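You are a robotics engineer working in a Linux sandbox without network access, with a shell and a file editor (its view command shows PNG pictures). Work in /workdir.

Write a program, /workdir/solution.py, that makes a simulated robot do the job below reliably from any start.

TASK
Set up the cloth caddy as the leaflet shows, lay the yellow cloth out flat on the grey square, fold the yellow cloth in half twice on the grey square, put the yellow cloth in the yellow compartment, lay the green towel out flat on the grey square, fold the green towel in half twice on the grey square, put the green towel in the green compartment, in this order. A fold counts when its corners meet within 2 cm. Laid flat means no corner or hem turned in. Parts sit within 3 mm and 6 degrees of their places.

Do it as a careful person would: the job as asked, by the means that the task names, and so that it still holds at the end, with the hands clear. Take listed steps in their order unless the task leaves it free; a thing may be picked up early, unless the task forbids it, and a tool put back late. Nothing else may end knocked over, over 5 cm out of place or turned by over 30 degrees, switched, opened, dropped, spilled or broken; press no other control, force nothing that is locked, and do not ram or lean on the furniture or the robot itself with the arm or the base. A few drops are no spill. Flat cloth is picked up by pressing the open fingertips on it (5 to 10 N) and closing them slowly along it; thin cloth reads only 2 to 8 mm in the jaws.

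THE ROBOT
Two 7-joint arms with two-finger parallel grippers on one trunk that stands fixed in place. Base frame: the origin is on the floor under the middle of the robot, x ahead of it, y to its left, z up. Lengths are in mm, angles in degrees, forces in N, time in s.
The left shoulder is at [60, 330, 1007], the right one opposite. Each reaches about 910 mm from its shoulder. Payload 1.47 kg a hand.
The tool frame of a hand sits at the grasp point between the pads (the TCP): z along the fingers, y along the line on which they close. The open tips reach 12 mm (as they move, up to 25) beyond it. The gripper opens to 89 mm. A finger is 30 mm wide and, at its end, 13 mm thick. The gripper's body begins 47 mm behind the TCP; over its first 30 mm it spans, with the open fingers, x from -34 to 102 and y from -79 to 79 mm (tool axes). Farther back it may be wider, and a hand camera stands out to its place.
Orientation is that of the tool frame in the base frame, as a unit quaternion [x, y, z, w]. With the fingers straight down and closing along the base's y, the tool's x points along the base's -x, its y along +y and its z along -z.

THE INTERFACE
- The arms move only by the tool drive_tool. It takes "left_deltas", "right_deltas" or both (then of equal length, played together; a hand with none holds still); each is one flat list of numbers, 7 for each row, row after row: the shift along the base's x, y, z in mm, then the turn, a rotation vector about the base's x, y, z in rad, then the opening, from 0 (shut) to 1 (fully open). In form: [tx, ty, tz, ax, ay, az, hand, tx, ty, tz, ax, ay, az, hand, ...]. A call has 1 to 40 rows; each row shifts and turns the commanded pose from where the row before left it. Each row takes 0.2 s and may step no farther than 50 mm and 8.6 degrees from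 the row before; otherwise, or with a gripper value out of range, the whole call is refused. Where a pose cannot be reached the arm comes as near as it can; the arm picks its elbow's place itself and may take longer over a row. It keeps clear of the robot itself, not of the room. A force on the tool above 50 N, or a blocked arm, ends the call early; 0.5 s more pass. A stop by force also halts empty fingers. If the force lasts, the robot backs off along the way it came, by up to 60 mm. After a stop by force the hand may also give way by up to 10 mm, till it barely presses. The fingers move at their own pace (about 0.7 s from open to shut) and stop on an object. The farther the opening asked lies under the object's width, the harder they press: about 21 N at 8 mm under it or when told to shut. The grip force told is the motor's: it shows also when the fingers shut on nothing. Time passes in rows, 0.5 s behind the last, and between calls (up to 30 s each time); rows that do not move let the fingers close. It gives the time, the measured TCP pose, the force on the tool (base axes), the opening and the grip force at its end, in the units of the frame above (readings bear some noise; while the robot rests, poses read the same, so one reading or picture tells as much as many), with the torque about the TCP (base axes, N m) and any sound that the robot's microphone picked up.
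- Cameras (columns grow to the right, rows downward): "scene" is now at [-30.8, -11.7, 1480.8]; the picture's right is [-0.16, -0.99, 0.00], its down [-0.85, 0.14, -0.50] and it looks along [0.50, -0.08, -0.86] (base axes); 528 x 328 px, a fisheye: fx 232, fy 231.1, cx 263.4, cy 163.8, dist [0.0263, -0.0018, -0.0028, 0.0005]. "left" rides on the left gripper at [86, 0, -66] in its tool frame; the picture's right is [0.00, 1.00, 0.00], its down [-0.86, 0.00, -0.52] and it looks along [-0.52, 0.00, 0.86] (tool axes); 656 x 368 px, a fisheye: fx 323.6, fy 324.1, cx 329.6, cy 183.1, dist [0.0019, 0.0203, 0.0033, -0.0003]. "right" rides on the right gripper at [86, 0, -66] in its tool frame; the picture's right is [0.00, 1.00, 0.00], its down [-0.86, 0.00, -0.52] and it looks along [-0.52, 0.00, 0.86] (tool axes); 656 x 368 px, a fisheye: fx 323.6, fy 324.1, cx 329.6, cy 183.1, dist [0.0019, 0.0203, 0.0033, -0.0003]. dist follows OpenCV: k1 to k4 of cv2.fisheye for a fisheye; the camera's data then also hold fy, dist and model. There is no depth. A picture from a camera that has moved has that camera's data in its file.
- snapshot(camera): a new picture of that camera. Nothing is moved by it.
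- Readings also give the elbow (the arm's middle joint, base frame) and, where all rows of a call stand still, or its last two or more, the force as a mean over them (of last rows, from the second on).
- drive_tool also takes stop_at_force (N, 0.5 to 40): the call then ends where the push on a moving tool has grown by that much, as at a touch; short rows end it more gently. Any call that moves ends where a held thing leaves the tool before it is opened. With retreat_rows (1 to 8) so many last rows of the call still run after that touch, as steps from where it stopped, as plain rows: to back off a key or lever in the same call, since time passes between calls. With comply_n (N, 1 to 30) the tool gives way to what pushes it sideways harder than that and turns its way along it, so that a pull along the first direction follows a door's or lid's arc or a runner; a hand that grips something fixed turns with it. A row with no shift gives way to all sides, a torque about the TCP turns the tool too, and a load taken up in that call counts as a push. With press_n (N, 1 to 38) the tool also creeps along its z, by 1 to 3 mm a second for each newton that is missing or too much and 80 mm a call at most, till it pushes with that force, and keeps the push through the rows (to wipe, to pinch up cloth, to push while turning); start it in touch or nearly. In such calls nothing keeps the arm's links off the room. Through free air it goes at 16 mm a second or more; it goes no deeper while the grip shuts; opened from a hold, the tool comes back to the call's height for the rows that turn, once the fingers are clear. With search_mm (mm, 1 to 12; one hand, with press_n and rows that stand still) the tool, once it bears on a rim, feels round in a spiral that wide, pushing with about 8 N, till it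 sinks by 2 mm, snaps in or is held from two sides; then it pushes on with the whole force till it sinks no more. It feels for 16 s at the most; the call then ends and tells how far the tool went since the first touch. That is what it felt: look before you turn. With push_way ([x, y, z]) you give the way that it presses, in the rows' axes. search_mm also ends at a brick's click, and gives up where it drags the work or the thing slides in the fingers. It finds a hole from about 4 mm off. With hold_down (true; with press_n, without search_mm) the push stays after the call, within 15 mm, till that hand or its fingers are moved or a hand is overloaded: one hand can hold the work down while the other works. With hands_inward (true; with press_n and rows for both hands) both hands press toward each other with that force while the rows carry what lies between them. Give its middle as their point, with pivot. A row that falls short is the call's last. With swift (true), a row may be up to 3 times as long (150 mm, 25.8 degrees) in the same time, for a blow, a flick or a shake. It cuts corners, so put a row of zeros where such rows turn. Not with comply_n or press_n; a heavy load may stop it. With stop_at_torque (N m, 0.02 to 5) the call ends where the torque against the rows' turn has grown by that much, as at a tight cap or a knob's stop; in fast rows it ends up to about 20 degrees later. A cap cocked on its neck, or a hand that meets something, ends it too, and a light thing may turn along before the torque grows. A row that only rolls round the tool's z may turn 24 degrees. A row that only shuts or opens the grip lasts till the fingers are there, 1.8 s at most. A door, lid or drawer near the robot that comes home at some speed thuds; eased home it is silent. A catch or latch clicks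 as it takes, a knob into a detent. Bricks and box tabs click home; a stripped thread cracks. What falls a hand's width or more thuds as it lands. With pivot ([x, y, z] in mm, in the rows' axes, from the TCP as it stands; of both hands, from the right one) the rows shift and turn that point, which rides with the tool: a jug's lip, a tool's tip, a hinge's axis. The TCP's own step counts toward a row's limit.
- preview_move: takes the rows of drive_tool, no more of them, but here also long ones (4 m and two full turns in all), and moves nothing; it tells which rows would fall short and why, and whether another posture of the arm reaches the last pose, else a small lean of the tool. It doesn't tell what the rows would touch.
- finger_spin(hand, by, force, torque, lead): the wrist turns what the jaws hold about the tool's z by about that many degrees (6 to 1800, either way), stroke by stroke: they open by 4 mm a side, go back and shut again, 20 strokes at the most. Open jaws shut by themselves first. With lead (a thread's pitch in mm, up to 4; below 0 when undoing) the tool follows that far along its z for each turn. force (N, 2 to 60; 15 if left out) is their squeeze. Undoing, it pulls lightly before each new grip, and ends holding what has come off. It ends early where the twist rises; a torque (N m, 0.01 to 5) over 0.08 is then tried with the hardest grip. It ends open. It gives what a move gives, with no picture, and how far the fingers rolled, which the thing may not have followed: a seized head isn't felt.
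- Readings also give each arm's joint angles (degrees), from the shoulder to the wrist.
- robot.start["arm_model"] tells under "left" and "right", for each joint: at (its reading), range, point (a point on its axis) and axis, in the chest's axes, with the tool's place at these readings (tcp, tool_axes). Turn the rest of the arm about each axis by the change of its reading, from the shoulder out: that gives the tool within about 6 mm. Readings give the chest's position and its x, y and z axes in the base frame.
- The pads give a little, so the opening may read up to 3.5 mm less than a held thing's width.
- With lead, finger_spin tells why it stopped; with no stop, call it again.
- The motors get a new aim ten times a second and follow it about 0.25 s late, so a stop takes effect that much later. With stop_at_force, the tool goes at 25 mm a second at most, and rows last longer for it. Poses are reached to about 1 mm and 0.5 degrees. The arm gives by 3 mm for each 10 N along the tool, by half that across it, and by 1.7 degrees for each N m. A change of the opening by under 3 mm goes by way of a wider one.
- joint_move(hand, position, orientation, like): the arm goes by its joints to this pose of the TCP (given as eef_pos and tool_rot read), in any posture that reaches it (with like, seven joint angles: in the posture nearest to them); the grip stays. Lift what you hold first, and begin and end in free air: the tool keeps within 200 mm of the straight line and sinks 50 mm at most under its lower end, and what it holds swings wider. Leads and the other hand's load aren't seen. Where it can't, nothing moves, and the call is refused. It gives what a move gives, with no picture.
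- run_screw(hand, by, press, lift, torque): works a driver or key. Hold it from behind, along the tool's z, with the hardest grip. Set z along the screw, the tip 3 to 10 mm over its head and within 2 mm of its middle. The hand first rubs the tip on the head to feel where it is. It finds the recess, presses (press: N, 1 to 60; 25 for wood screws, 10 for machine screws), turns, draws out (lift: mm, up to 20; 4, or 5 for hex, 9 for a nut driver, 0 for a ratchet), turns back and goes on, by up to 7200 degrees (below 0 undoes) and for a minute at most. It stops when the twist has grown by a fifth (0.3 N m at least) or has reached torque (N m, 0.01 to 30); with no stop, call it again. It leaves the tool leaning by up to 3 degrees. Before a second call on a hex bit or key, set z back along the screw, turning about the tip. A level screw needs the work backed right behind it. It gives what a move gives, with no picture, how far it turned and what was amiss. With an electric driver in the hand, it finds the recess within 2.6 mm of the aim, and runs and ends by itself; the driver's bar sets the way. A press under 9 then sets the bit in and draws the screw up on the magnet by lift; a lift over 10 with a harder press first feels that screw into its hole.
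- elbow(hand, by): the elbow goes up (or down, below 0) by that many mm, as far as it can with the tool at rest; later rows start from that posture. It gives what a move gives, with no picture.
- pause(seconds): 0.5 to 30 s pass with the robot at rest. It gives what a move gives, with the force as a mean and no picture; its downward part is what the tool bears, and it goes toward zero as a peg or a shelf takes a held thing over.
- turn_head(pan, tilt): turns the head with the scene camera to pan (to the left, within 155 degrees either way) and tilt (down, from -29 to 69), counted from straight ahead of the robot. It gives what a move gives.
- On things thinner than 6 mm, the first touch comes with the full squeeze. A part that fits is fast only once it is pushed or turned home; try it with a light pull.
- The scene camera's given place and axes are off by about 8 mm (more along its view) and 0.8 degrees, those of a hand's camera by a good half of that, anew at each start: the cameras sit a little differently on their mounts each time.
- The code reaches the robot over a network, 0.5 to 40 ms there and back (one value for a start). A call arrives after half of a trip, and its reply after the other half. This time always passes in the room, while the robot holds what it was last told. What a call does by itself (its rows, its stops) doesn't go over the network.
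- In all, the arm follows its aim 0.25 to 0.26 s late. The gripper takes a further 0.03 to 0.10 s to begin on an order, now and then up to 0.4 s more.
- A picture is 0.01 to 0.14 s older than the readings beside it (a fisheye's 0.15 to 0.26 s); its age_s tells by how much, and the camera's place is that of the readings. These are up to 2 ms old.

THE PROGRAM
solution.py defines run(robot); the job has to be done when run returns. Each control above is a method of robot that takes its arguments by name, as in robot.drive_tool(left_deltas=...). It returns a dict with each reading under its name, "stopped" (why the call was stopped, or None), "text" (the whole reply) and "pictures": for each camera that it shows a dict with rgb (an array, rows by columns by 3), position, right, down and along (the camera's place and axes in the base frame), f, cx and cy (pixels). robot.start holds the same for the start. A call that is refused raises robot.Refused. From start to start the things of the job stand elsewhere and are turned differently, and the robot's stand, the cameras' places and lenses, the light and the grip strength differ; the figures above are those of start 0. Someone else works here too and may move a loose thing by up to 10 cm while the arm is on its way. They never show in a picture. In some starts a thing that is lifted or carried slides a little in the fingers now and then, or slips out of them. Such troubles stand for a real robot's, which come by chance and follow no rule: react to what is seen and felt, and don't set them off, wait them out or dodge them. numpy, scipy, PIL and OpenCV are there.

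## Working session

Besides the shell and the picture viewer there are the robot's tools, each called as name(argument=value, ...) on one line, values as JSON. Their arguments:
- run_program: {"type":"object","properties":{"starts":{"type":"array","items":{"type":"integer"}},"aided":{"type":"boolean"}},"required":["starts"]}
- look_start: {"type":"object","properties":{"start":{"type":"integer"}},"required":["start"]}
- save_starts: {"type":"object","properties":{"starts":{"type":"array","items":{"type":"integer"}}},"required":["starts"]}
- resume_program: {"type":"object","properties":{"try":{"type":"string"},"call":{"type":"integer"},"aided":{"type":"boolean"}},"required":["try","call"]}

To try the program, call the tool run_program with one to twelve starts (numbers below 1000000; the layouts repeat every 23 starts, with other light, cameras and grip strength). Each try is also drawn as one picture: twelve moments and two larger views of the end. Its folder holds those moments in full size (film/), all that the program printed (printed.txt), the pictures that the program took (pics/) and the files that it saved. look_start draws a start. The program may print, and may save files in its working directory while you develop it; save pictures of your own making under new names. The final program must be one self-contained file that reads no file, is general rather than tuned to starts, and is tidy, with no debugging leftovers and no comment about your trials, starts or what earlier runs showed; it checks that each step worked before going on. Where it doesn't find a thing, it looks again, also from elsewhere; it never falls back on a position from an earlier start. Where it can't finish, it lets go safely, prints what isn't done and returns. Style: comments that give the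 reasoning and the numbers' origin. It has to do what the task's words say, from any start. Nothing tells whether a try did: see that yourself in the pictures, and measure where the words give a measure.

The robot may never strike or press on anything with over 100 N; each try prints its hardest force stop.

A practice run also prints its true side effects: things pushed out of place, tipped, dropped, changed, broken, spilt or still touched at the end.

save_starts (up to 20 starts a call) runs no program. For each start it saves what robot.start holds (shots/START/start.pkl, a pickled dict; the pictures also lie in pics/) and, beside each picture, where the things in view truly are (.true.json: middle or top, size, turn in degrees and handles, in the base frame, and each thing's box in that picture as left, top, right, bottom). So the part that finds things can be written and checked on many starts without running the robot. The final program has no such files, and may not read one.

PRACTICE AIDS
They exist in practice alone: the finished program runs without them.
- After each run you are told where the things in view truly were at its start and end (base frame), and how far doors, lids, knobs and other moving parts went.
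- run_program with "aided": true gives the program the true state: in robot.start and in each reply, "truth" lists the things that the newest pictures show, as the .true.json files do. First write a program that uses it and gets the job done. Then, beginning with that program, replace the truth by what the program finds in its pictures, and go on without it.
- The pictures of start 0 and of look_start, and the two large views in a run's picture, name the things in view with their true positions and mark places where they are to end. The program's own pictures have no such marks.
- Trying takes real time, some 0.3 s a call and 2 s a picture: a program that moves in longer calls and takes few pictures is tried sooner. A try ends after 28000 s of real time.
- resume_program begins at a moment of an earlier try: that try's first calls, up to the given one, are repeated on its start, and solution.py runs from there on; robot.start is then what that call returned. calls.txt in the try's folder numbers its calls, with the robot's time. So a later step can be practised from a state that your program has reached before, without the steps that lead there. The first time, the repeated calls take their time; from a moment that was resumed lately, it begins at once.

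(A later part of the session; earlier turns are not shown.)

```bash
cd /workdir; cat src/p1_motion.py src/p2_vision.py
```

```text
"""Sets up the cloth caddy, then flattens, folds twice and stows the yellow cloth and the green towel.

Lengths are in mm, angles in degrees, forces in N. Places are in the base frame, except that heights
are counted from the table top. "Near" and "far" are along x, as the robot sees them.
"""
from dataclasses import dataclass
from itertools import permutations

import cv2
import numpy as np
from scipy import ndimage as ndi
from scipy.optimize import least_squares
from scipy.spatial.transform import Rotation as Rot
import pickle  #D
LOG = open('log.txt', 'a')  #D
def log(*a): print(*[np.round(x, 1).tolist() if isinstance(x, np.ndarray) else round(float(x), 2) if isinstance(x, (float, np.floating)) else x for x in a], file=LOG, flush=True)  #D

L, R = 'left', 'right'
BOTH = (L, R)
SIDE = {L: 1, R: -1}
OTHER = {L: R, R: L}

# From the robot's description.
SHOULDER = {L: (60, 330), R: (60, -330)}
FULL_OPENING = 89
TIP = 24.4                  # the shut fingertips reach this far beyond the TCP, pressed lightly
CAMERA = (86, 0, -66)       # the hand camera's place in the tool frame
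CAMERA_LEAN = 29            # with the tool leaning so, the camera looks about straight down
# From its joint axes: the wrist lies this far behind the TCP, and at table height it can be
# this far from the shoulder with a little to spare.
WRIST, WRIST_REACH = 290, 706
DESK_HEIGHT = 740           # a standard desk; only the first guess, the survey feels the real height


class Failed(Exception):
    """A step could not be done, even after trying again."""


# ---------------------------------------------------------------- geometry

def vec(*numbers):
    return np.array(numbers, float)


UP = vec(0, 0, 1)


def norm(v):
    return np.linalg.norm(v, axis=-1)


def unit(v):
    return v / (norm(v) + 1e-12)


def at(p, z):
    """The point above p at height z."""
    return vec(p[0], p[1], z)


def heading(angle):
    return vec(np.cos(np.radians(angle)), np.sin(np.radians(angle)))


def bearing(v):
    return float(np.degrees(np.arctan2(v[1], v[0])))


def wrap(angle, period=360):
    return (angle + period / 2) % period - period / 2


def cross(a, b):
    return a[..., 0] * b[..., 1] - a[..., 1] * b[..., 0]


def azimuth(hand, p):
    return bearing(p[:2] - SHOULDER[hand])


def radius(hand, p):
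    return float(norm(p[:2] - SHOULDER[hand]))


def attitude(yaw, lean=0.0, way=0.0):
    """A hand's attitude as three numbers that can be added and interpolated.

    The fingers point down and close across the bearing yaw, toward which the camera looks; then
    they are swung out by lean toward the bearing way. The yaw is never wrapped, since the wrist's
    stop must not be crossed: it lies where the camera looks straight away from the shoulder.
    """
    return np.r_[yaw, lean * heading(way)]


def easy_yaw(hand, p, yaw, period=360):
    """The equal of yaw that keeps the wrist nearest the middle of its range at p."""
    middle = 180 + azimuth(hand, p)
    return middle + wrap(yaw - middle, period)


def rotation(a):
    return (Rot.from_rotvec(np.radians([a[2], -a[1], 0])) * Rot.from_euler('z', a[0], degrees=True)
            * Rot.from_quat([0, 1, 0, 0]))


def attitude_of(rot, near_yaw):
    fingers = rot.apply(UP)
    a = attitude(0, np.degrees(np.arccos(np.clip(-fingers[2], -1, 1))), bearing(fingers))
    a[0] = near_yaw + wrap(-bearing((rotation(a).inv() * rot).apply([1, 0, 0])) - near_yaw)
    return a


def tips_at(p, a):
    """The pose (TCP, attitude) that puts the end of the fingers at p."""
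    return p - TIP * rotation(a).apply(UP), a


def camera_over(p, height, yaw=180, more_lean=0):
    """The pose (TCP, attitude) from which the hand camera looks down on p."""
    a = attitude(yaw, CAMERA_LEAN + more_lean, yaw + 180)
    return at(p, height) - rotation(a).apply(CAMERA), a


def swung(pose, pivot, axis, angle):
    """The pose (TCP, attitude) turned by angle about an axis through pivot."""
    turn = Rot.from_rotvec(np.radians(angle) * axis)
    return pivot + turn.apply(pose[0] - pivot), attitude_of(turn * rotation(pose[1]), pose[1][0])


def lean_to_reach(hand, p, way):
    """The least lean toward way that brings the wrist within reach for fingers at p."""
    for lean in range(0, 33, 2):
        if radius(hand, p[:2] - WRIST * np.sin(np.radians(lean)) * heading(way)) < WRIST_REACH:
            return lean
    return 90


# A waiting hand hangs in front of its shoulder, clear of the table and of the other arm.
PARK = {L: (vec(430, 400, 260), attitude(190)), R: (vec(430, -400, 260), attitude(170))}


# ---------------------------------------------------------------- motion

class Arms:
    """Turns waypoints into rows for drive_tool and keeps each hand's aim: p, a and jaw (in mm)."""

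    def __init__(self, robot):
        self.robot, self.last = robot, robot.start
        self.level = DESK_HEIGHT
        self.mount = {camera: np.zeros(6) for camera in (L, R, 'scene')}
        self.p, self.a, self.jaw = {}, {}, {}
        self.calls = self.shots = 0  #D
        for hand in BOTH:
            # The last joint tells how far the wrist is wound up.
            wound = SIDE[hand] * self.last[hand + '_joint angles'][6]
            self.a[hand] = attitude(180 + azimuth(hand, self.place(hand)) + wound)
            self.jaw[hand] = FULL_OPENING
            self.sync(hand)

    def place(self, hand):
        return np.array(self.last[hand + '_eef_pos']) - self.level * UP

    def turned(self, hand):
        return Rot.from_quat(self.last[hand + '_tool_rot'])

    def opening(self, hand):
        return self.last[hand + '_opening']

    def holds(self, hand):
        """Empty jaws read 0; the thinnest thing here, one layer of cloth, reads 2."""
        return self.jaw[hand] == 0 and self.opening(hand) > 0.8

    def sync(self, hand):
        self.p[hand] = self.place(hand)
        self.a[hand] = attitude_of(self.turned(hand), self.a[hand][0])

    def view(self, camera):
        reply = self.robot.snapshot(camera=camera)
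        self.calls += 1; self.shots += 1; self.truth = {t['name']: t for t in reply.get('truth', [])}  #D
        pickle.dump(dict(pic=reply['pictures'][camera], level=self.level, mount=self.mount[camera], truth=self.truth, last={k: v for k, v in self.last.items() if k not in ('pictures', 'truth')}), open(f'snap_{self.shots:03d}_{camera}.pkl', 'wb'))  #D
        return View(reply['pictures'][camera], self.level, self.mount[camera])

    def rows(self, rows, **options):
        """Plays {hand: rows}. True if they ran to their end and the hands arrived."""
        for first in range(0, len(next(iter(rows.values()))), 40):
            deltas = {hand + '_deltas': np.ravel(rows[hand][first:first + 40]).astype(float).tolist() for hand in rows}
            self.last = self.robot.drive_tool(**deltas, **options)
            self.calls += 1  #D
            if 'sound' in self.last['text'].lower() or 'heard' in self.last['text'].lower(): log('   SOUND', [l for l in self.last['text'].split('\n') if 'sound' in l.lower() or 'heard' in l.lower()])  #D
            if self.last['stopped']:
                if 'as much as was asked' not in self.last['stopped']: log('   STOP', self.calls, self.last['stopped'])  #D
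                break
        arrived = not self.last['stopped']
        for hand in rows:
            off = np.degrees((self.turned(hand) * rotation(self.a[hand]).inv()).magnitude())
            short = norm(self.place(hand) - self.p[hand]) > 12 or off > 3
            if not getattr(self, 'quiet', 0) and short and not self.last['stopped'] and 'press_n' not in options: log('   SHORT', self.calls, hand, self.p[hand], self.a[hand], self.place(hand), off, self.last[hand + '_joint angles'])  #D
            if short or self.last['stopped'] or 'press_n' in options:
                self.sync(hand)
            arrived &= not short
        return arrived

    def path(self, waypoints, step=48, turn=8.3, wait=0, **options):
        """Goes through waypoints {hand: (p, a, jaw)}; what is None or left out stays as it is.

        step and turn are the most for one row, just under drive_tool's limits; wait adds still rows.
        """
        hands = [hand for hand in BOTH if any(hand in w for w in waypoints)]
        rows = {hand: [] for hand in hands}
        for w in waypoints:
            goal = {}
            for hand in hands:
                given = (*w.get(hand, ()), None, None, None)
                now = (self.p[hand], self.a[hand], self.jaw[hand])
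                goal[hand] = [old if new is None else new for old, new in zip(now, given)]
            n = max(1, *(int(np.ceil(norm(goal[hand][0] - self.p[hand]) / step - 1e-6)) for hand in hands))
            while True:
                turns = {}
                for hand in hands:
                    stages = [rotation(a) for a in np.linspace(self.a[hand], goal[hand][1], n + 1)]
                    turns[hand] = [(b * a.inv()).as_rotvec() for a, b in zip(stages, stages[1:])]
                most = np.degrees(norm(np.array(list(turns.values()))).max())
                if most <= turn:
                    break
                n = max(n + 1, int(n * most / turn))
            for hand in hands:
                p, a, jaw = goal[hand]
                rows[hand] += [[*(p - self.p[hand]) / n, *t, jaw / FULL_OPENING] for t in turns[hand]]
                self.p[hand], self.a[hand], self.jaw[hand] = p, a, jaw
        for hand in hands:
            rows[hand] += [[0] * 6 + [self.jaw[hand] / FULL_OPENING]] * wait
        return self.rows(rows, **options)

    def move(self, hand, p=None, a=None, jaw=None, **options):
        return self.path([{hand: (p, a, jaw)}], **options)

    def rise(self, hands, by, **options):
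        return self.path([{hand: (self.p[hand] + by * UP,) for hand in hands}], **options)

    def lift_off(self, hands, by, force):
        """Rises from a push. The outstretched arm gives by up to 0.9 mm a newton, so its aim is read anew."""
        self.quiet = 1  #D
        self.rise(hands, by + 0.9 * force, wait=1)
        self.quiet = 0  #D
        for hand in hands:
            self.sync(hand)

    def grip(self, hands, jaw):
        self.path([{hand: (None, None, jaw) for hand in hands}])

    def settle(self, hand, p, a, jaw=None):
        """Goes to a pose and takes out what the arm missed it by, down to its steps of about 1 mm."""
        arrived = self.move(hand, p, a, jaw, wait=2)
        for _ in range(3):
            if not arrived or norm(self.place(hand) - p) < 1:
                break
            self.sync(hand)
            arrived = self.move(hand, p, a, wait=1)
        return arrived

    def press(self, hand, force, rows=4, **options):
        still = [0] * 6 + [self.jaw[hand] / FULL_OPENING]
        self.rows({hand: [still] * rows}, press_n=force, push_way=[0, 0, -1], **options)

    def feel(self, hand, p, a, force):
        """Presses the shut fingertips on what should be at p and returns the height found."""
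        self.move(hand, *tips_at(p + 50 * UP, a), 0, wait=1)
        if self.move(hand, *tips_at(p + 12 * UP, a), stop_at_force=5):
            self.move(hand, *tips_at(p - 7 * UP, a), step=2.5, stop_at_force=3)
        if self.last['stopped']:
            self.press(hand, force)
        height = (self.place(hand) + TIP * self.turned(hand).apply(UP))[2]
        log('   feel', p, height, self.last[hand + '_ft_force'])  #D
        self.lift_off([hand], 30, force)
        return height

    def look(self, hand, p, height, yaw=180, more_lean=0):
        """A hand's picture of p from above; the still rows outlast the picture's lag of 0.26 s."""
        jaw = 0 if self.holds(hand) else FULL_OPENING
        self.path([{hand: (*camera_over(p, height, yaw, more_lean), jaw), OTHER[hand]: PARK[OTHER[hand]]}], wait=3)
        return self.view(hand)

    def untwist(self, hand):
        """Long turns can leave the elbow swung aside, where the arm soon runs out of reach."""
        joints = self.last[hand + '_joint angles']
        if abs(joints[2]) > 50 or abs(joints[4]) > 75:
            plain = [azimuth(hand, self.p[hand]), 10, 0, 100, 0, 60, 0]
            try:
                self.last = self.robot.joint_move(hand=hand, position=(self.p[hand] + self.level * UP).tolist(),
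                                                  orientation=rotation(self.a[hand]).as_quat().tolist(), like=plain)
            except self.robot.Refused:
                log('   untwist refused', hand, joints)  #D
                return
            self.calls += 1; log('   untwist', hand, joints, self.last[hand + '_joint angles'])  #D
            self.sync(hand)


# ---------------------------------------------------------------- pictures

class View:
    """A picture with its fisheye camera; mount corrects the camera's place (mm) and axes (degrees)."""

    def __init__(self, picture, level, mount):
        self.picture, self.rgb = picture, np.asarray(picture['rgb'])
        axes = Rot.from_matrix(np.array([picture['right'], picture['down'], picture['along']], float).T)
        self.eye = np.array(picture['position']) - level * UP + axes.apply(mount[:3])
        self.axes = (axes * Rot.from_rotvec(np.radians(mount[3:]))).as_matrix()
        self.focal, self.centre = vec(picture['f'], picture['fy']), vec(picture['cx'], picture['cy'])

    def bend(self, angle):
        return angle * np.polyval([*self.picture['dist'][::-1], 1], angle * angle)

    def project(self, points):
        q = (points - self.eye) @ self.axes
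        r = norm(q[..., :2]) + 1e-9
        angle = np.minimum(np.arctan2(r, q[..., 2]), 1.7)   # the lens model holds only in front
        return q[..., :2] * (self.bend(angle) / r)[..., None] * self.focal + self.centre

    def ray(self, pixels):
        d = (pixels - self.centre) / self.focal
        angle = r = norm(d) + 1e-9
        for _ in range(6):
            angle = angle - (self.bend(angle) - r)
        return np.concatenate([d * (np.sin(angle) / r)[..., None], np.cos(angle)[..., None]], -1) @ self.axes.T

    def onto(self, pixels, z):
        """Where the pixels' rays meet the height z, as x and y."""
        d = self.ray(pixels)
        return (self.eye + d * ((z - self.eye[2]) / d[..., 2])[..., None])[..., :2]

    def shows(self, pixels):
        return np.all((pixels > 4) & (pixels < np.array(self.rgb.shape[1::-1]) - 5), -1)

    def sample(self, image, xy, z):
        pixels = self.project(np.dstack([xy, np.full(xy.shape[:2], z)])).astype(np.float32)
        return cv2.remap(image, pixels[..., 0], pixels[..., 1], cv2.INTER_LINEAR)

    def plan(self, image, grid, z):
        """The image as seen straight from above, true to scale for things at height z."""
        return self.sample(image, grid.points, z)

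    def whiteness(self):
        """Brightness, less twice the colour: high for the square, the caddy and the divider."""
        rgb = self.rgb.astype(np.float32)
        return np.maximum(2 * rgb.min(-1) - rgb.max(-1), 0)

    def chroma(self, colour):
        """Mixes in proportion across an edge, so it places edges well; but it varies with the light."""
        r, g, b = np.moveaxis(self.rgb.astype(np.float32), -1, 0)
        return (r + g) / 2 - b if colour == 'yellow' else g - (r + b) / 2

    def colourness(self, colour):
        """About 1 on the colour and 0 off it, in light or shade: ratios, scaled by the cloths' own."""
        r, g, b = np.moveaxis(cv2.GaussianBlur(self.rgb, (0, 0), 0.7).astype(np.float32), -1, 0)
        if colour == 'yellow':
            return np.where((g > 0.62 * r) & (r > 0.95 * g), (np.minimum(r, 1.2 * g) - b) / (r + 12), 0) / 0.8
        return (g - np.maximum(r, 0.9 * b)) / (g + 10) / 0.42

    def edge(self, image, starts, z, way, reach):
        """The pixels where the image falls most steeply along way, within reach of each start."""
        t = np.arange(-reach, reach + 0.1, 0.25)
        profiles = self.sample(image, starts[:, None] + t[:, None] * way, z)
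        fall = -ndi.gaussian_filter1d(profiles, 3, axis=1, order=1, mode='nearest')
        k, each = np.clip(fall.argmax(1), 1, len(t) - 2), np.arange(len(starts))
        before, peak, after = fall[each, k - 1], fall[each, k], fall[each, k + 1]
        shift = t[k] + 0.125 * (before - after) / np.minimum(before - 2 * peak + after, -1e-6)
        pixels = self.project(np.c_[starts + shift[:, None] * way, np.full(len(starts), z)])
        peak *= self.shows(pixels) & (np.abs(shift) < reach - 1)
        return pixels[peak > 0.55 * max(np.percentile(peak, 90), 2 * np.median(np.abs(fall)))]


class Grid:
    """The places of a plan's pixels: up is +x, left is +y."""

    def __init__(self, centre, half, mm=1.0):
        self.centre, self.mm = centre[:2], mm
        self.half = np.round(np.broadcast_to(half, 2) / mm).astype(int)
        rows, columns = np.indices(2 * self.half + 1)
        self.points = self.xy(np.dstack([columns, rows]))

    def xy(self, pixels):
        return self.centre - (pixels[..., ::-1] - self.half) * self.mm

    def blobs(self, mask, least, most=np.inf):
        """The mask's connected parts with an area (mm2) in that range, each as a mask."""
        labels, _ = ndi.label(mask)
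        areas = np.bincount(labels.ravel()) * self.mm ** 2
        return [labels == k for k in range(1, len(areas)) if least < areas[k] < most]

    def middle(self, mask):
        return self.points[mask].mean(0)


def oblong(points):
    """The smallest rectangle round the points: its middle, length, width and bearing."""
    middle, (a, b), angle = cv2.minAreaRect(points.astype(np.float32))
    return vec(*middle), max(a, b), min(a, b), angle + 90 * (b > a)


# ---------------------------------------------------------------- the square, and the cameras' mounts

SQUARE = 175    # half the grey square's side, as measured in the pictures


def spot_square(view, near, reach):
    """The middle of the square: the place that is bright just inside all four sides, dark outside."""
    grid = Grid(near, np.add(reach, SQUARE + 30), 2.5)
    plan = np.log(view.plan(view.whiteness(), grid, 0) + 10)
    # A cloth may lie on an edge, and the caddy's floors are close to one: what is coloured has no say.
    weight = 0.001 + (view.plan(np.maximum(view.colourness('yellow'), view.colourness('green')), grid, 0) < 0.3)
    slack = view.eye[2] / 40    # an uncalibrated camera's errors grow with its distance
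    inner, outer, band = (int(mm / grid.mm) for mm in (SQUARE - slack, SQUARE + slack, 1.6 * SQUARE))
    contrasts = []
    for axis in (0, 1):
        size = np.roll((4, band), axis)
        bands = ndi.uniform_filter(plan * weight, size) / ndi.uniform_filter(weight, size)
        contrasts += [np.roll(bands, way * inner, axis) - np.roll(bands, way * outer, axis) for way in (1, -1)]
    score = np.min(contrasts, 0) + np.mean(contrasts, 0)
    score[np.any(np.abs(grid.points - near) > reach, -1)] = 0
    return grid.points.reshape(-1, 2)[score.argmax()] if score.max() > 0.6 else None


def fit_mounts(pictures, centre, level):
    """Finds the hand cameras' mounting errors, such that all pictures show one and the same square.

    The unknowns: the square's x, y, turn and half side, then six for each camera.
    """
    def view(x, hand, picture):
        return View(picture, level, x[4:10] if hand == L else x[10:])

    def misses(x):
        out = [(view(x, hand, picture).onto(pixels, 0) - x[:2]) @ heading(x[2] + side) - x[3]
               for hand, picture, side, pixels in seen]
        # A weak pull toward no error, at about three times the errors that the description gives.
        return np.r_[np.concatenate(out), x[4:] / np.tile([12, 12, 12, 1.5, 1.5, 1.5], 2)]

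    x = np.r_[centre, 0, SQUARE, np.zeros(12)]
    for reach in (22, 6, 3):
        seen = []
        for hand, picture in pictures:
            v = view(x, hand, picture)
            for side in (0, 90, 180, 270):
                out, along = heading(x[2] + side), heading(x[2] + side + 90)
                starts = x[:2] + out * x[3] + np.linspace(-160, 160, 33)[:, None] * along
                seen.append((hand, picture, side, v.edge(v.whiteness(), starts, 0, out, reach)))
        fit = least_squares(misses, x, loss='cauchy', f_scale=reach / 6, x_scale='jac')
        x = fit.x
    log('mounts', np.round(x, 2).tolist(), np.median(np.abs(fit.fun)), len(fit.fun))  #D
    # Some 200 points are found on a free side; with a side missing, the fit would be of something else.
    fewest = min(sum(len(pixels) for _, _, s, pixels in seen if s == side) for side in (0, 90, 180, 270))
    log('fewest', fewest)  #D
    return x if fewest > 60 and np.median(np.abs(fit.fun)) < 0.8 else None


def scene_views(arms):
    """Pictures of the whole table with the hands out of the way, the head turned anew for each."""
    arms.path([PARK], wait=2)
    yield arms.view('scene')
    for pan in (0, -25, 25):
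        arms.robot.turn_head(pan=pan, tilt=55)
        arms.robot.pause(seconds=0.5)
        yield arms.view('scene')


def survey(arms):
    """Finds the square and the table's height, and calibrates the hand cameras on the square."""
    for scene in scene_views(arms):
        square = spot_square(scene, vec(600, 0), (250, 450))
        if square is not None:
            square = spot_square(arms.look(L, square, 440), square, 65)
        if square is None:
            continue
        arms.path([PARK])
        arms.level += arms.feel(R, at(square - (60, 60), 0), attitude(200), 4)
        log('level', arms.level)  #D
        for hand in BOTH:
            arms.sync(hand)
        # High and low, slanted and turned both ways: so each error shows differently.
        poses = ((-140, 115, 140, 0, 0), (-40, 60, 330, 65, -22), (110, 140, 230, 0, -22), (0, 0, 440, 0, 0), (-60, 90, 330, -80, -10))
        pictures = [(hand, arms.look(hand, square + (x, SIDE[hand] * y), z, 180 + SIDE[hand] * turn, lean).picture)
                    for hand in (R, L) for x, y, z, turn, lean in poses[hand == L:]]
        x = fit_mounts(pictures, square, arms.level)
        if x is not None:
            arms.mount.update({L: x[4:10], R: x[10:]})
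            return x[:2]
    raise Failed('the grey square was not found')
```

```bash
cd /workdir; for s in 139 143 144; do echo == $s; cat runs/033_start$s/log.txt | cut -c1-220; cat runs/033_start$s/printed.txt | tail -5; ls runs/033_start$s | head -50| tr '\n' ' '; done
```

```text
== 139
   feel [542.5, -167.5, 0.0] -0.1 [-1.4, -1.6, 4.7]
level 739.9
mounts [604.23, -104.91, 0.12, 175.39, 0.31, -3.09, -2.92, 0.0, 0.29, -0.24, 0.3, 1.08, -4.27, -0.18, -0.21, -0.1] 0.21 819
fewest 155
caddy [618.986, -400.376, 0.086, 1.006] 0.16 136
divider [722.5, -603.0] 178.5 8.06 179.64
divider [723.4, -601.9] 177.52 4.59 179.49
  grip 3.8 [-0.9, 0.1, 0.4] [0.06, -0.01, 0.02] [1.0, -0.4, 1.0]
caddy [619.272, -400.34, 0.118, 1.005] 0.12 137
  dip 0 False [-0.2, -0.2, -4.4] [1.3, 0.6, 1.0] [0.13, -0.05, 0.0]
  dip 1.5 False [-0.6, -0.1, -4.3] [0.4, 1.3, 0.4] [0.11, -0.01, -0.01]
  dip -1.5 False [0.9, 0.5, -4.3] [0.9, 0.5, 1.5] [0.13, -0.05, 0.05]
  dip 3 False [-1.0, -0.5, -3.3] [-1.8, -0.7, 1.2] [0.02, 0.15, -0.17]
  dip -3 False [0.4, -1.3, -3.8] [1.2, -0.4, 1.0] [0.06, -0.05, 0.08]
  levelled [-0.8, 1.3, 16.8] [-1.7, -0.4, 11.4] [0.17, 0.1, 0.0]
caddy [617.145, -400.145, -0.2, 1.005] 0.14 137
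  dip 0 False [0.0, 0.3, 0.4] [-0.3, 0.2, -0.9] [-0.02, -0.01, -0.01]
  dip 1.5 False [0.0, -0.7, -0.1] [-1.2, -0.4, -1.2] [0.07, 0.06, -0.08]
  dip -1.5 False [0.6, 0.3, -0.4] [0.4, 0.2, -0.2] [0.04, -0.03, 0.04]
  dip 3 False [-1.2, -0.5, 0.3] [-1.0, 0.0, 0.7] [0.16, 0.02, -0.1]
  dip -3 False [1.4, 0.4, 0.9] [1.8, -0.4, 0.0] [0.1, -0.12, 0.17]
  levelled [0.7, 1.0, 21.3] [-0.5, -0.2, 11.3] [0.0, 0.08, -0.02]
caddy [616.798, -400.144, -0.17, 1.006] 0.16 137
  dip 0 False [0.1, 0.2, -0.9] [1.0, 0.0, -0.7] [0.01, -0.02, -0.04]
  dip 1.5 False [-0.8, -0.5, -1.1] [-0.8, 0.7, 0.5] [0.02, 0.01, 0.02]
  dip -1.5 False [0.0, -0.5, 0.4] [2.8, 0.2, 0.0] [0.08, -0.17, 0.17]
  dip 3 False [-0.7, -0.3, 0.3] [-2.4, 0.1, 0.4] [0.06, 0.14, -0.18]
  dip -3 False [1.3, -1.0, 1.1] [3.5, -0.9, -0.4] [0.06, -0.2, 0.22]
  levelled [0.3, 1.6, 21.1] [-2.3, -1.1, 12.0] [-0.09, 0.08, -0.02]
caddy [616.191, -400.308, -0.351, 1.006] 0.14 137
  dip 0 False [0.6, -1.6, -1.8] [0.2, 0.1, -0.1] [0.02, -0.02, 0.0]
  dip 1.5 False [-0.3, -1.3, -2.2] [-0.9, 0.1, 0.3] [0.06, 0.1, -0.05]
  dip -1.5 False [0.1, -0.1, -1.5] [1.9, -0.7, -0.2] [0.05, -0.08, 0.07]
  dip 3 False [-1.2, 0.2, -2.1] [-1.1, -0.9, 1.6] [0.12, -0.01, -0.03]
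  dip -3 False [0.4, 0.4, -1.2] [2.7, 0.6, -0.5] [0.06, -0.18, 0.21]
  levelled [0.3, 0.5, 20.9] [-1.4, -0.9, 12.0] [-0.14, 0.12, -0.05]
caddy [614.919, -400.527, -0.534, 1.006] 0.14 137
caddy [615.004, -400.385, -0.532, 1.005] 0.13 138
   feel [615.5, -350.4, 54.0] 46.0 [-0.5, 0.3, -0.2]
   feel [614.5, -450.4, 54.0] 46.9 [0.2, -0.3, -0.5]
FAILED the divider was not found standing in its rest
END 287.1
[]
Stopped: the divider was not found standing in its rest. Not done: the divider, the yellow peg, the green peg, the yellow cloth, the green towel.
calls.txt film film.png log.txt pics printed.txt snap_001_scene.pkl snap_002_left.pkl snap_003_right.pkl snap_004_right.pkl snap_005_right.pkl snap_006_right.pkl snap_007_right.pkl snap_008_left.pkl snap_009_left.pkl snap_010_left.pkl snap_011_left.pkl snap_012_scene.pkl snap_013_right.pkl snap_014_right.pkl snap_015_right.pkl snap_016_right.pkl snap_017_right.pkl snap_018_right.pkl snap_019_right.pkl snap_020_right.pkl snap_021_right.pkl snap_022_right.pkl snap_023_right.pkl snap_024_right.pkl snap_025_right.pkl snap_026_right.pkl snap_027_right.pkl snap_028_scene.pkl solution.py == 143
   feel [545.0, -10.0, 0.0] -0.1 [-0.6, 0.1, 3.2]
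level 739.9
mounts [604.24, 44.15, 0.06, 175.01, 3.77, -0.2, -6.56, 0.07, -0.01, 0.07, -3.92, 4.15, 5.91, 0.6, -0.15, 0.45] 0.23 816
fewest 156
caddy [619.591, -250.669, 0.007, 1.007] 0.12 139
divider [769.6, -430.4] 184.91 12.61 177.24
divider [774.5, -426.8] 177.28 4.78 177.15
divider [774.6, -426.4] 176.78 4.46 177.19
  grip 4.0 [-0.2, -1.1, 0.8] [-0.02, 0.0, 0.0] [1.2, -0.3, 2.1]
   SOUND ['heard: thud']
caddy [619.409, -250.939, 0.037, 1.007] 0.11 126
caddy [619.519, -250.989, -0.011, 1.007] 0.09 120
   feel [619.5, -201.0, 54.0] 47.4 [0.6, 0.2, -0.5]
   feel [619.5, -301.0, 54.0] 47.1 [-0.4, 0.2, 0.1]
FAILED the divider was not found standing in its rest
END 133.3
[]
Stopped: the divider was not found standing in its rest. Not done: the divider, the yellow peg, the green peg, the yellow cloth, the green towel.
calls.txt film film.png log.txt pics printed.txt snap_001_scene.pkl snap_002_left.pkl snap_003_right.pkl snap_004_right.pkl snap_005_right.pkl snap_006_right.pkl snap_007_right.pkl snap_008_left.pkl snap_009_left.pkl snap_010_left.pkl snap_011_left.pkl snap_012_scene.pkl snap_013_right.pkl snap_014_right.pkl snap_015_right.pkl snap_016_right.pkl snap_017_right.pkl snap_018_right.pkl snap_019_right.pkl snap_020_right.pkl snap_021_right.pkl snap_022_right.pkl snap_023_right.pkl snap_024_right.pkl snap_025_scene.pkl solution.py == 144
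   feel [545.0, -157.5, 0.0] -0.2 [-1.2, 1.9, 3.3]
level 739.8
mounts [604.47, -104.64, -0.0, 175.14, 4.4, 1.38, 7.44, 0.02, 0.47, -0.08, -2.83, -3.64, -8.86, 0.55, 0.51, 0.02] 0.22 764
fewest 141
caddy [618.793, -399.691, -0.114, 1.005] 0.12 144
divider [683.5, -603.5] 177.89 4.99 28.4
divider [683.2, -603.5] 177.62 4.48 28.35
  grip 4.2 [-0.5, 0.7, -0.7] [-0.01, 0.02, 0.0] [-0.7, -1.4, 1.3]
caddy [618.987, -400.043, -0.062, 1.004] 0.11 139
  dip 0 True [1.2, -0.9, -8.6] [-0.1, -0.1, -0.4] [-0.02, -0.01, -0.04]
  level 0 True [1.3, 0.9, -16.3] [269.9, 0.0, 29.0] [-1.4, 3.4, 0.8] [0.08, 0.08, -0.05]
  down [1.3, -0.2, 4.5] [-3.0, 1.2, 0.2] [0.1, 0.06, 0.0]
caddy [619.397, -399.873, 0.043, 1.005] 0.1 144
   feel [619.4, -349.9, 54.0] 54.0 [-4.4, 1.0, 10.8]
   feel [619.4, -449.9, 54.0] 54.0 [-6.5, 1.0, 10.7]
DIVIDER done 125.2
peg yellow 0.49 [538.6, -531.1, 11.0] [-0.2, -1.0, 0.0] [3.7, 2.06, 0.5, 0.49, 0.5]
peg yellow 0.38 [538.3, -530.6, 11.0] [-0.1, -1.0, 0.0] [3.34, 2.23, 0.38, 0.38, 0.38]
  grip 21.5 [-0.4, 0.2, 0.4] [0.4, -1.0, 0.8]
  set down [-1.1, 0.0, 3.4] 21.5 [1.2, -0.4, 1.0]
peg yellow 0.42 [586.8, -110.8, 11.0] [0.9, 0.4, 0.0] [3.34, 0.42, 0.42, 2.31, 0.42]
  grip 21.6 [0.1, 0.1, 0.0] [0.7, -0.4, 1.7]
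  set down [-1.4, 0.2, 0.1] 21.6 [-0.8, -0.6, -0.2]
peg yellow 0.46 [489.2, -205.1, 42.0] [-0.0, -0.0, -1.0] [0.46, 1.54, 1.57, 1.57, 1.61]
  grip 21.7 [0.4, 0.9, 0.0] [0.1, -0.4, -0.6]
   STOP 106 stopped in row 7 (right hand): the held thing left the tool; the commanded pose is now the measured one
caddy [619.045, -399.919, -0.046, 1.004] 0.13 138
peg yellow 1.29 [510.1, -257.6, 11.0] [-0.0, 1.0, 0.0] [1.91, 1.29, 1.49, 1.41, 3.61]
peg yellow 1.6 [513.9, -253.3, 11.0] [-0.8, 0.6, 0.0] [2.05, 1.6, 2.28, 1.79, 2.67]
peg yellow 1.56 [508.9, -253.6, 42.0] [-0.0, -0.0, -1.0] [1.56, 2.15, 1.87, 2.3, 1.8]
FAILED the yellow peg was not found
END 217.0
[]
Stopped: the yellow peg was not found. Not done: the yellow peg, the green peg, the yellow cloth, the green towel.
calls.txt film film.png log.txt pics printed.txt snap_001_scene.pkl snap_002_left.pkl snap_003_right.pkl snap_004_right.pkl snap_005_right.pkl snap_006_right.pkl snap_007_right.pkl snap_008_left.pkl snap_009_left.pkl snap_010_left.pkl snap_011_left.pkl snap_012_scene.pkl snap_013_right.pkl snap_014_right.pkl snap_015_right.pkl snap_016_right.pkl snap_017_right.pkl snap_018_right.pkl snap_019_right.pkl snap_020_right.pkl snap_021_right.pkl snap_022_right.pkl snap_023_right.pkl snap_024_right.pkl snap_025_right.pkl snap_026_right.pkl snap_027_right.pkl snap_028_right.pkl snap_029_right.pkl snap_030_scene.pkl solution.py 
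```

```bash
cd /workdir; cat > dev/sn.py <<'EOF'
import sys,pickle,glob,numpy as np,cv2
run=sys.argv[1]; ks=[int(k) for k in sys.argv[2:]]
ims=[]
for k in ks:
    f=glob.glob(f'runs/{run}/snap_{k:03d}_*.pkl')[0]
    d=pickle.load(open(f,'rb'))
    im=np.asarray(d['pic']['rgb'])[...,::-1].copy()
    im=cv2.resize(im,(656,368))
    cv2.putText(im,str(k),(5,20),0,0.7,(0,0,255),2)
    ims.append(im)
while len(ims)%2: ims.append(ims[0]*0)
cv2.imwrite('dev/sn.png',np.vstack([np.hstack(ims[i:i+2]) for i in range(0,len(ims),2)]))
EOF
python3 dev/sn.py 033_start139 13 15 16 17 18 20 21 22; cp dev/sn.png dev/sn139.png;  python3 dev/sn.py 033_start143 13 15 16 17 18 22; cp dev/sn.png dev/sn143.png; python3 dev/sn.py 033_start144 22 23 24 25 26 27; cp dev/sn.png dev/sn144.png; tail -30 runs/033_start143/calls.txt | cut -c1-200; sed -n 20,45p runs/033_start143/calls.txt | cut -c1-200
```

```text
44 85.4 s drive_tool
45 88.9 s drive_tool
46 89.0 s snapshot
47 90.2 s drive_tool
48 91.1 s drive_tool
49 92.6 s drive_tool
50 92.7 s snapshot
51 96.0 s drive_tool
52 98.1 s drive_tool
53 100.2 s drive_tool
54 101.2 s drive_tool
55 102.7 s drive_tool
56 104.7 s drive_tool
57 106.8 s drive_tool
58 107.8 s drive_tool
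59 111.3 s drive_tool
60 111.3 s snapshot
61 115.4 s drive_tool
62 115.4 s snapshot
63 117.8 s drive_tool
64 117.8 s snapshot
65 122.0 s drive_tool
66 122.0 s snapshot
67 125.1 s drive_tool
68 125.1 s snapshot
69 129.0 s drive_tool
70 129.0 s snapshot
71 130.4 s drive_tool
72 133.3 s drive_tool
73 133.3 s snapshot
20 33.6 s snapshot
21 37.2 s drive_tool
22 37.2 s snapshot
23 40.0 s drive_tool
24 40.0 s snapshot
25 42.3 s drive_tool
26 42.4 s snapshot
27 45.5 s drive_tool
28 45.5 s snapshot
29 61.8 s drive_tool
30 61.8 s snapshot
31 65.8 s drive_tool
32 65.8 s snapshot
33 71.8 s drive_tool
34 71.8 s snapshot
35 75.8 s drive_tool
36 75.8 s snapshot
37 77.3 s drive_tool
38 77.4 s snapshot
39 79.0 s drive_tool
40 79.9 s drive_tool
41 82.0 s drive_tool
42 83.2 s drive_tool
43 84.3 s drive_tool
44 85.4 s drive_tool
45 88.9 s drive_tool
```

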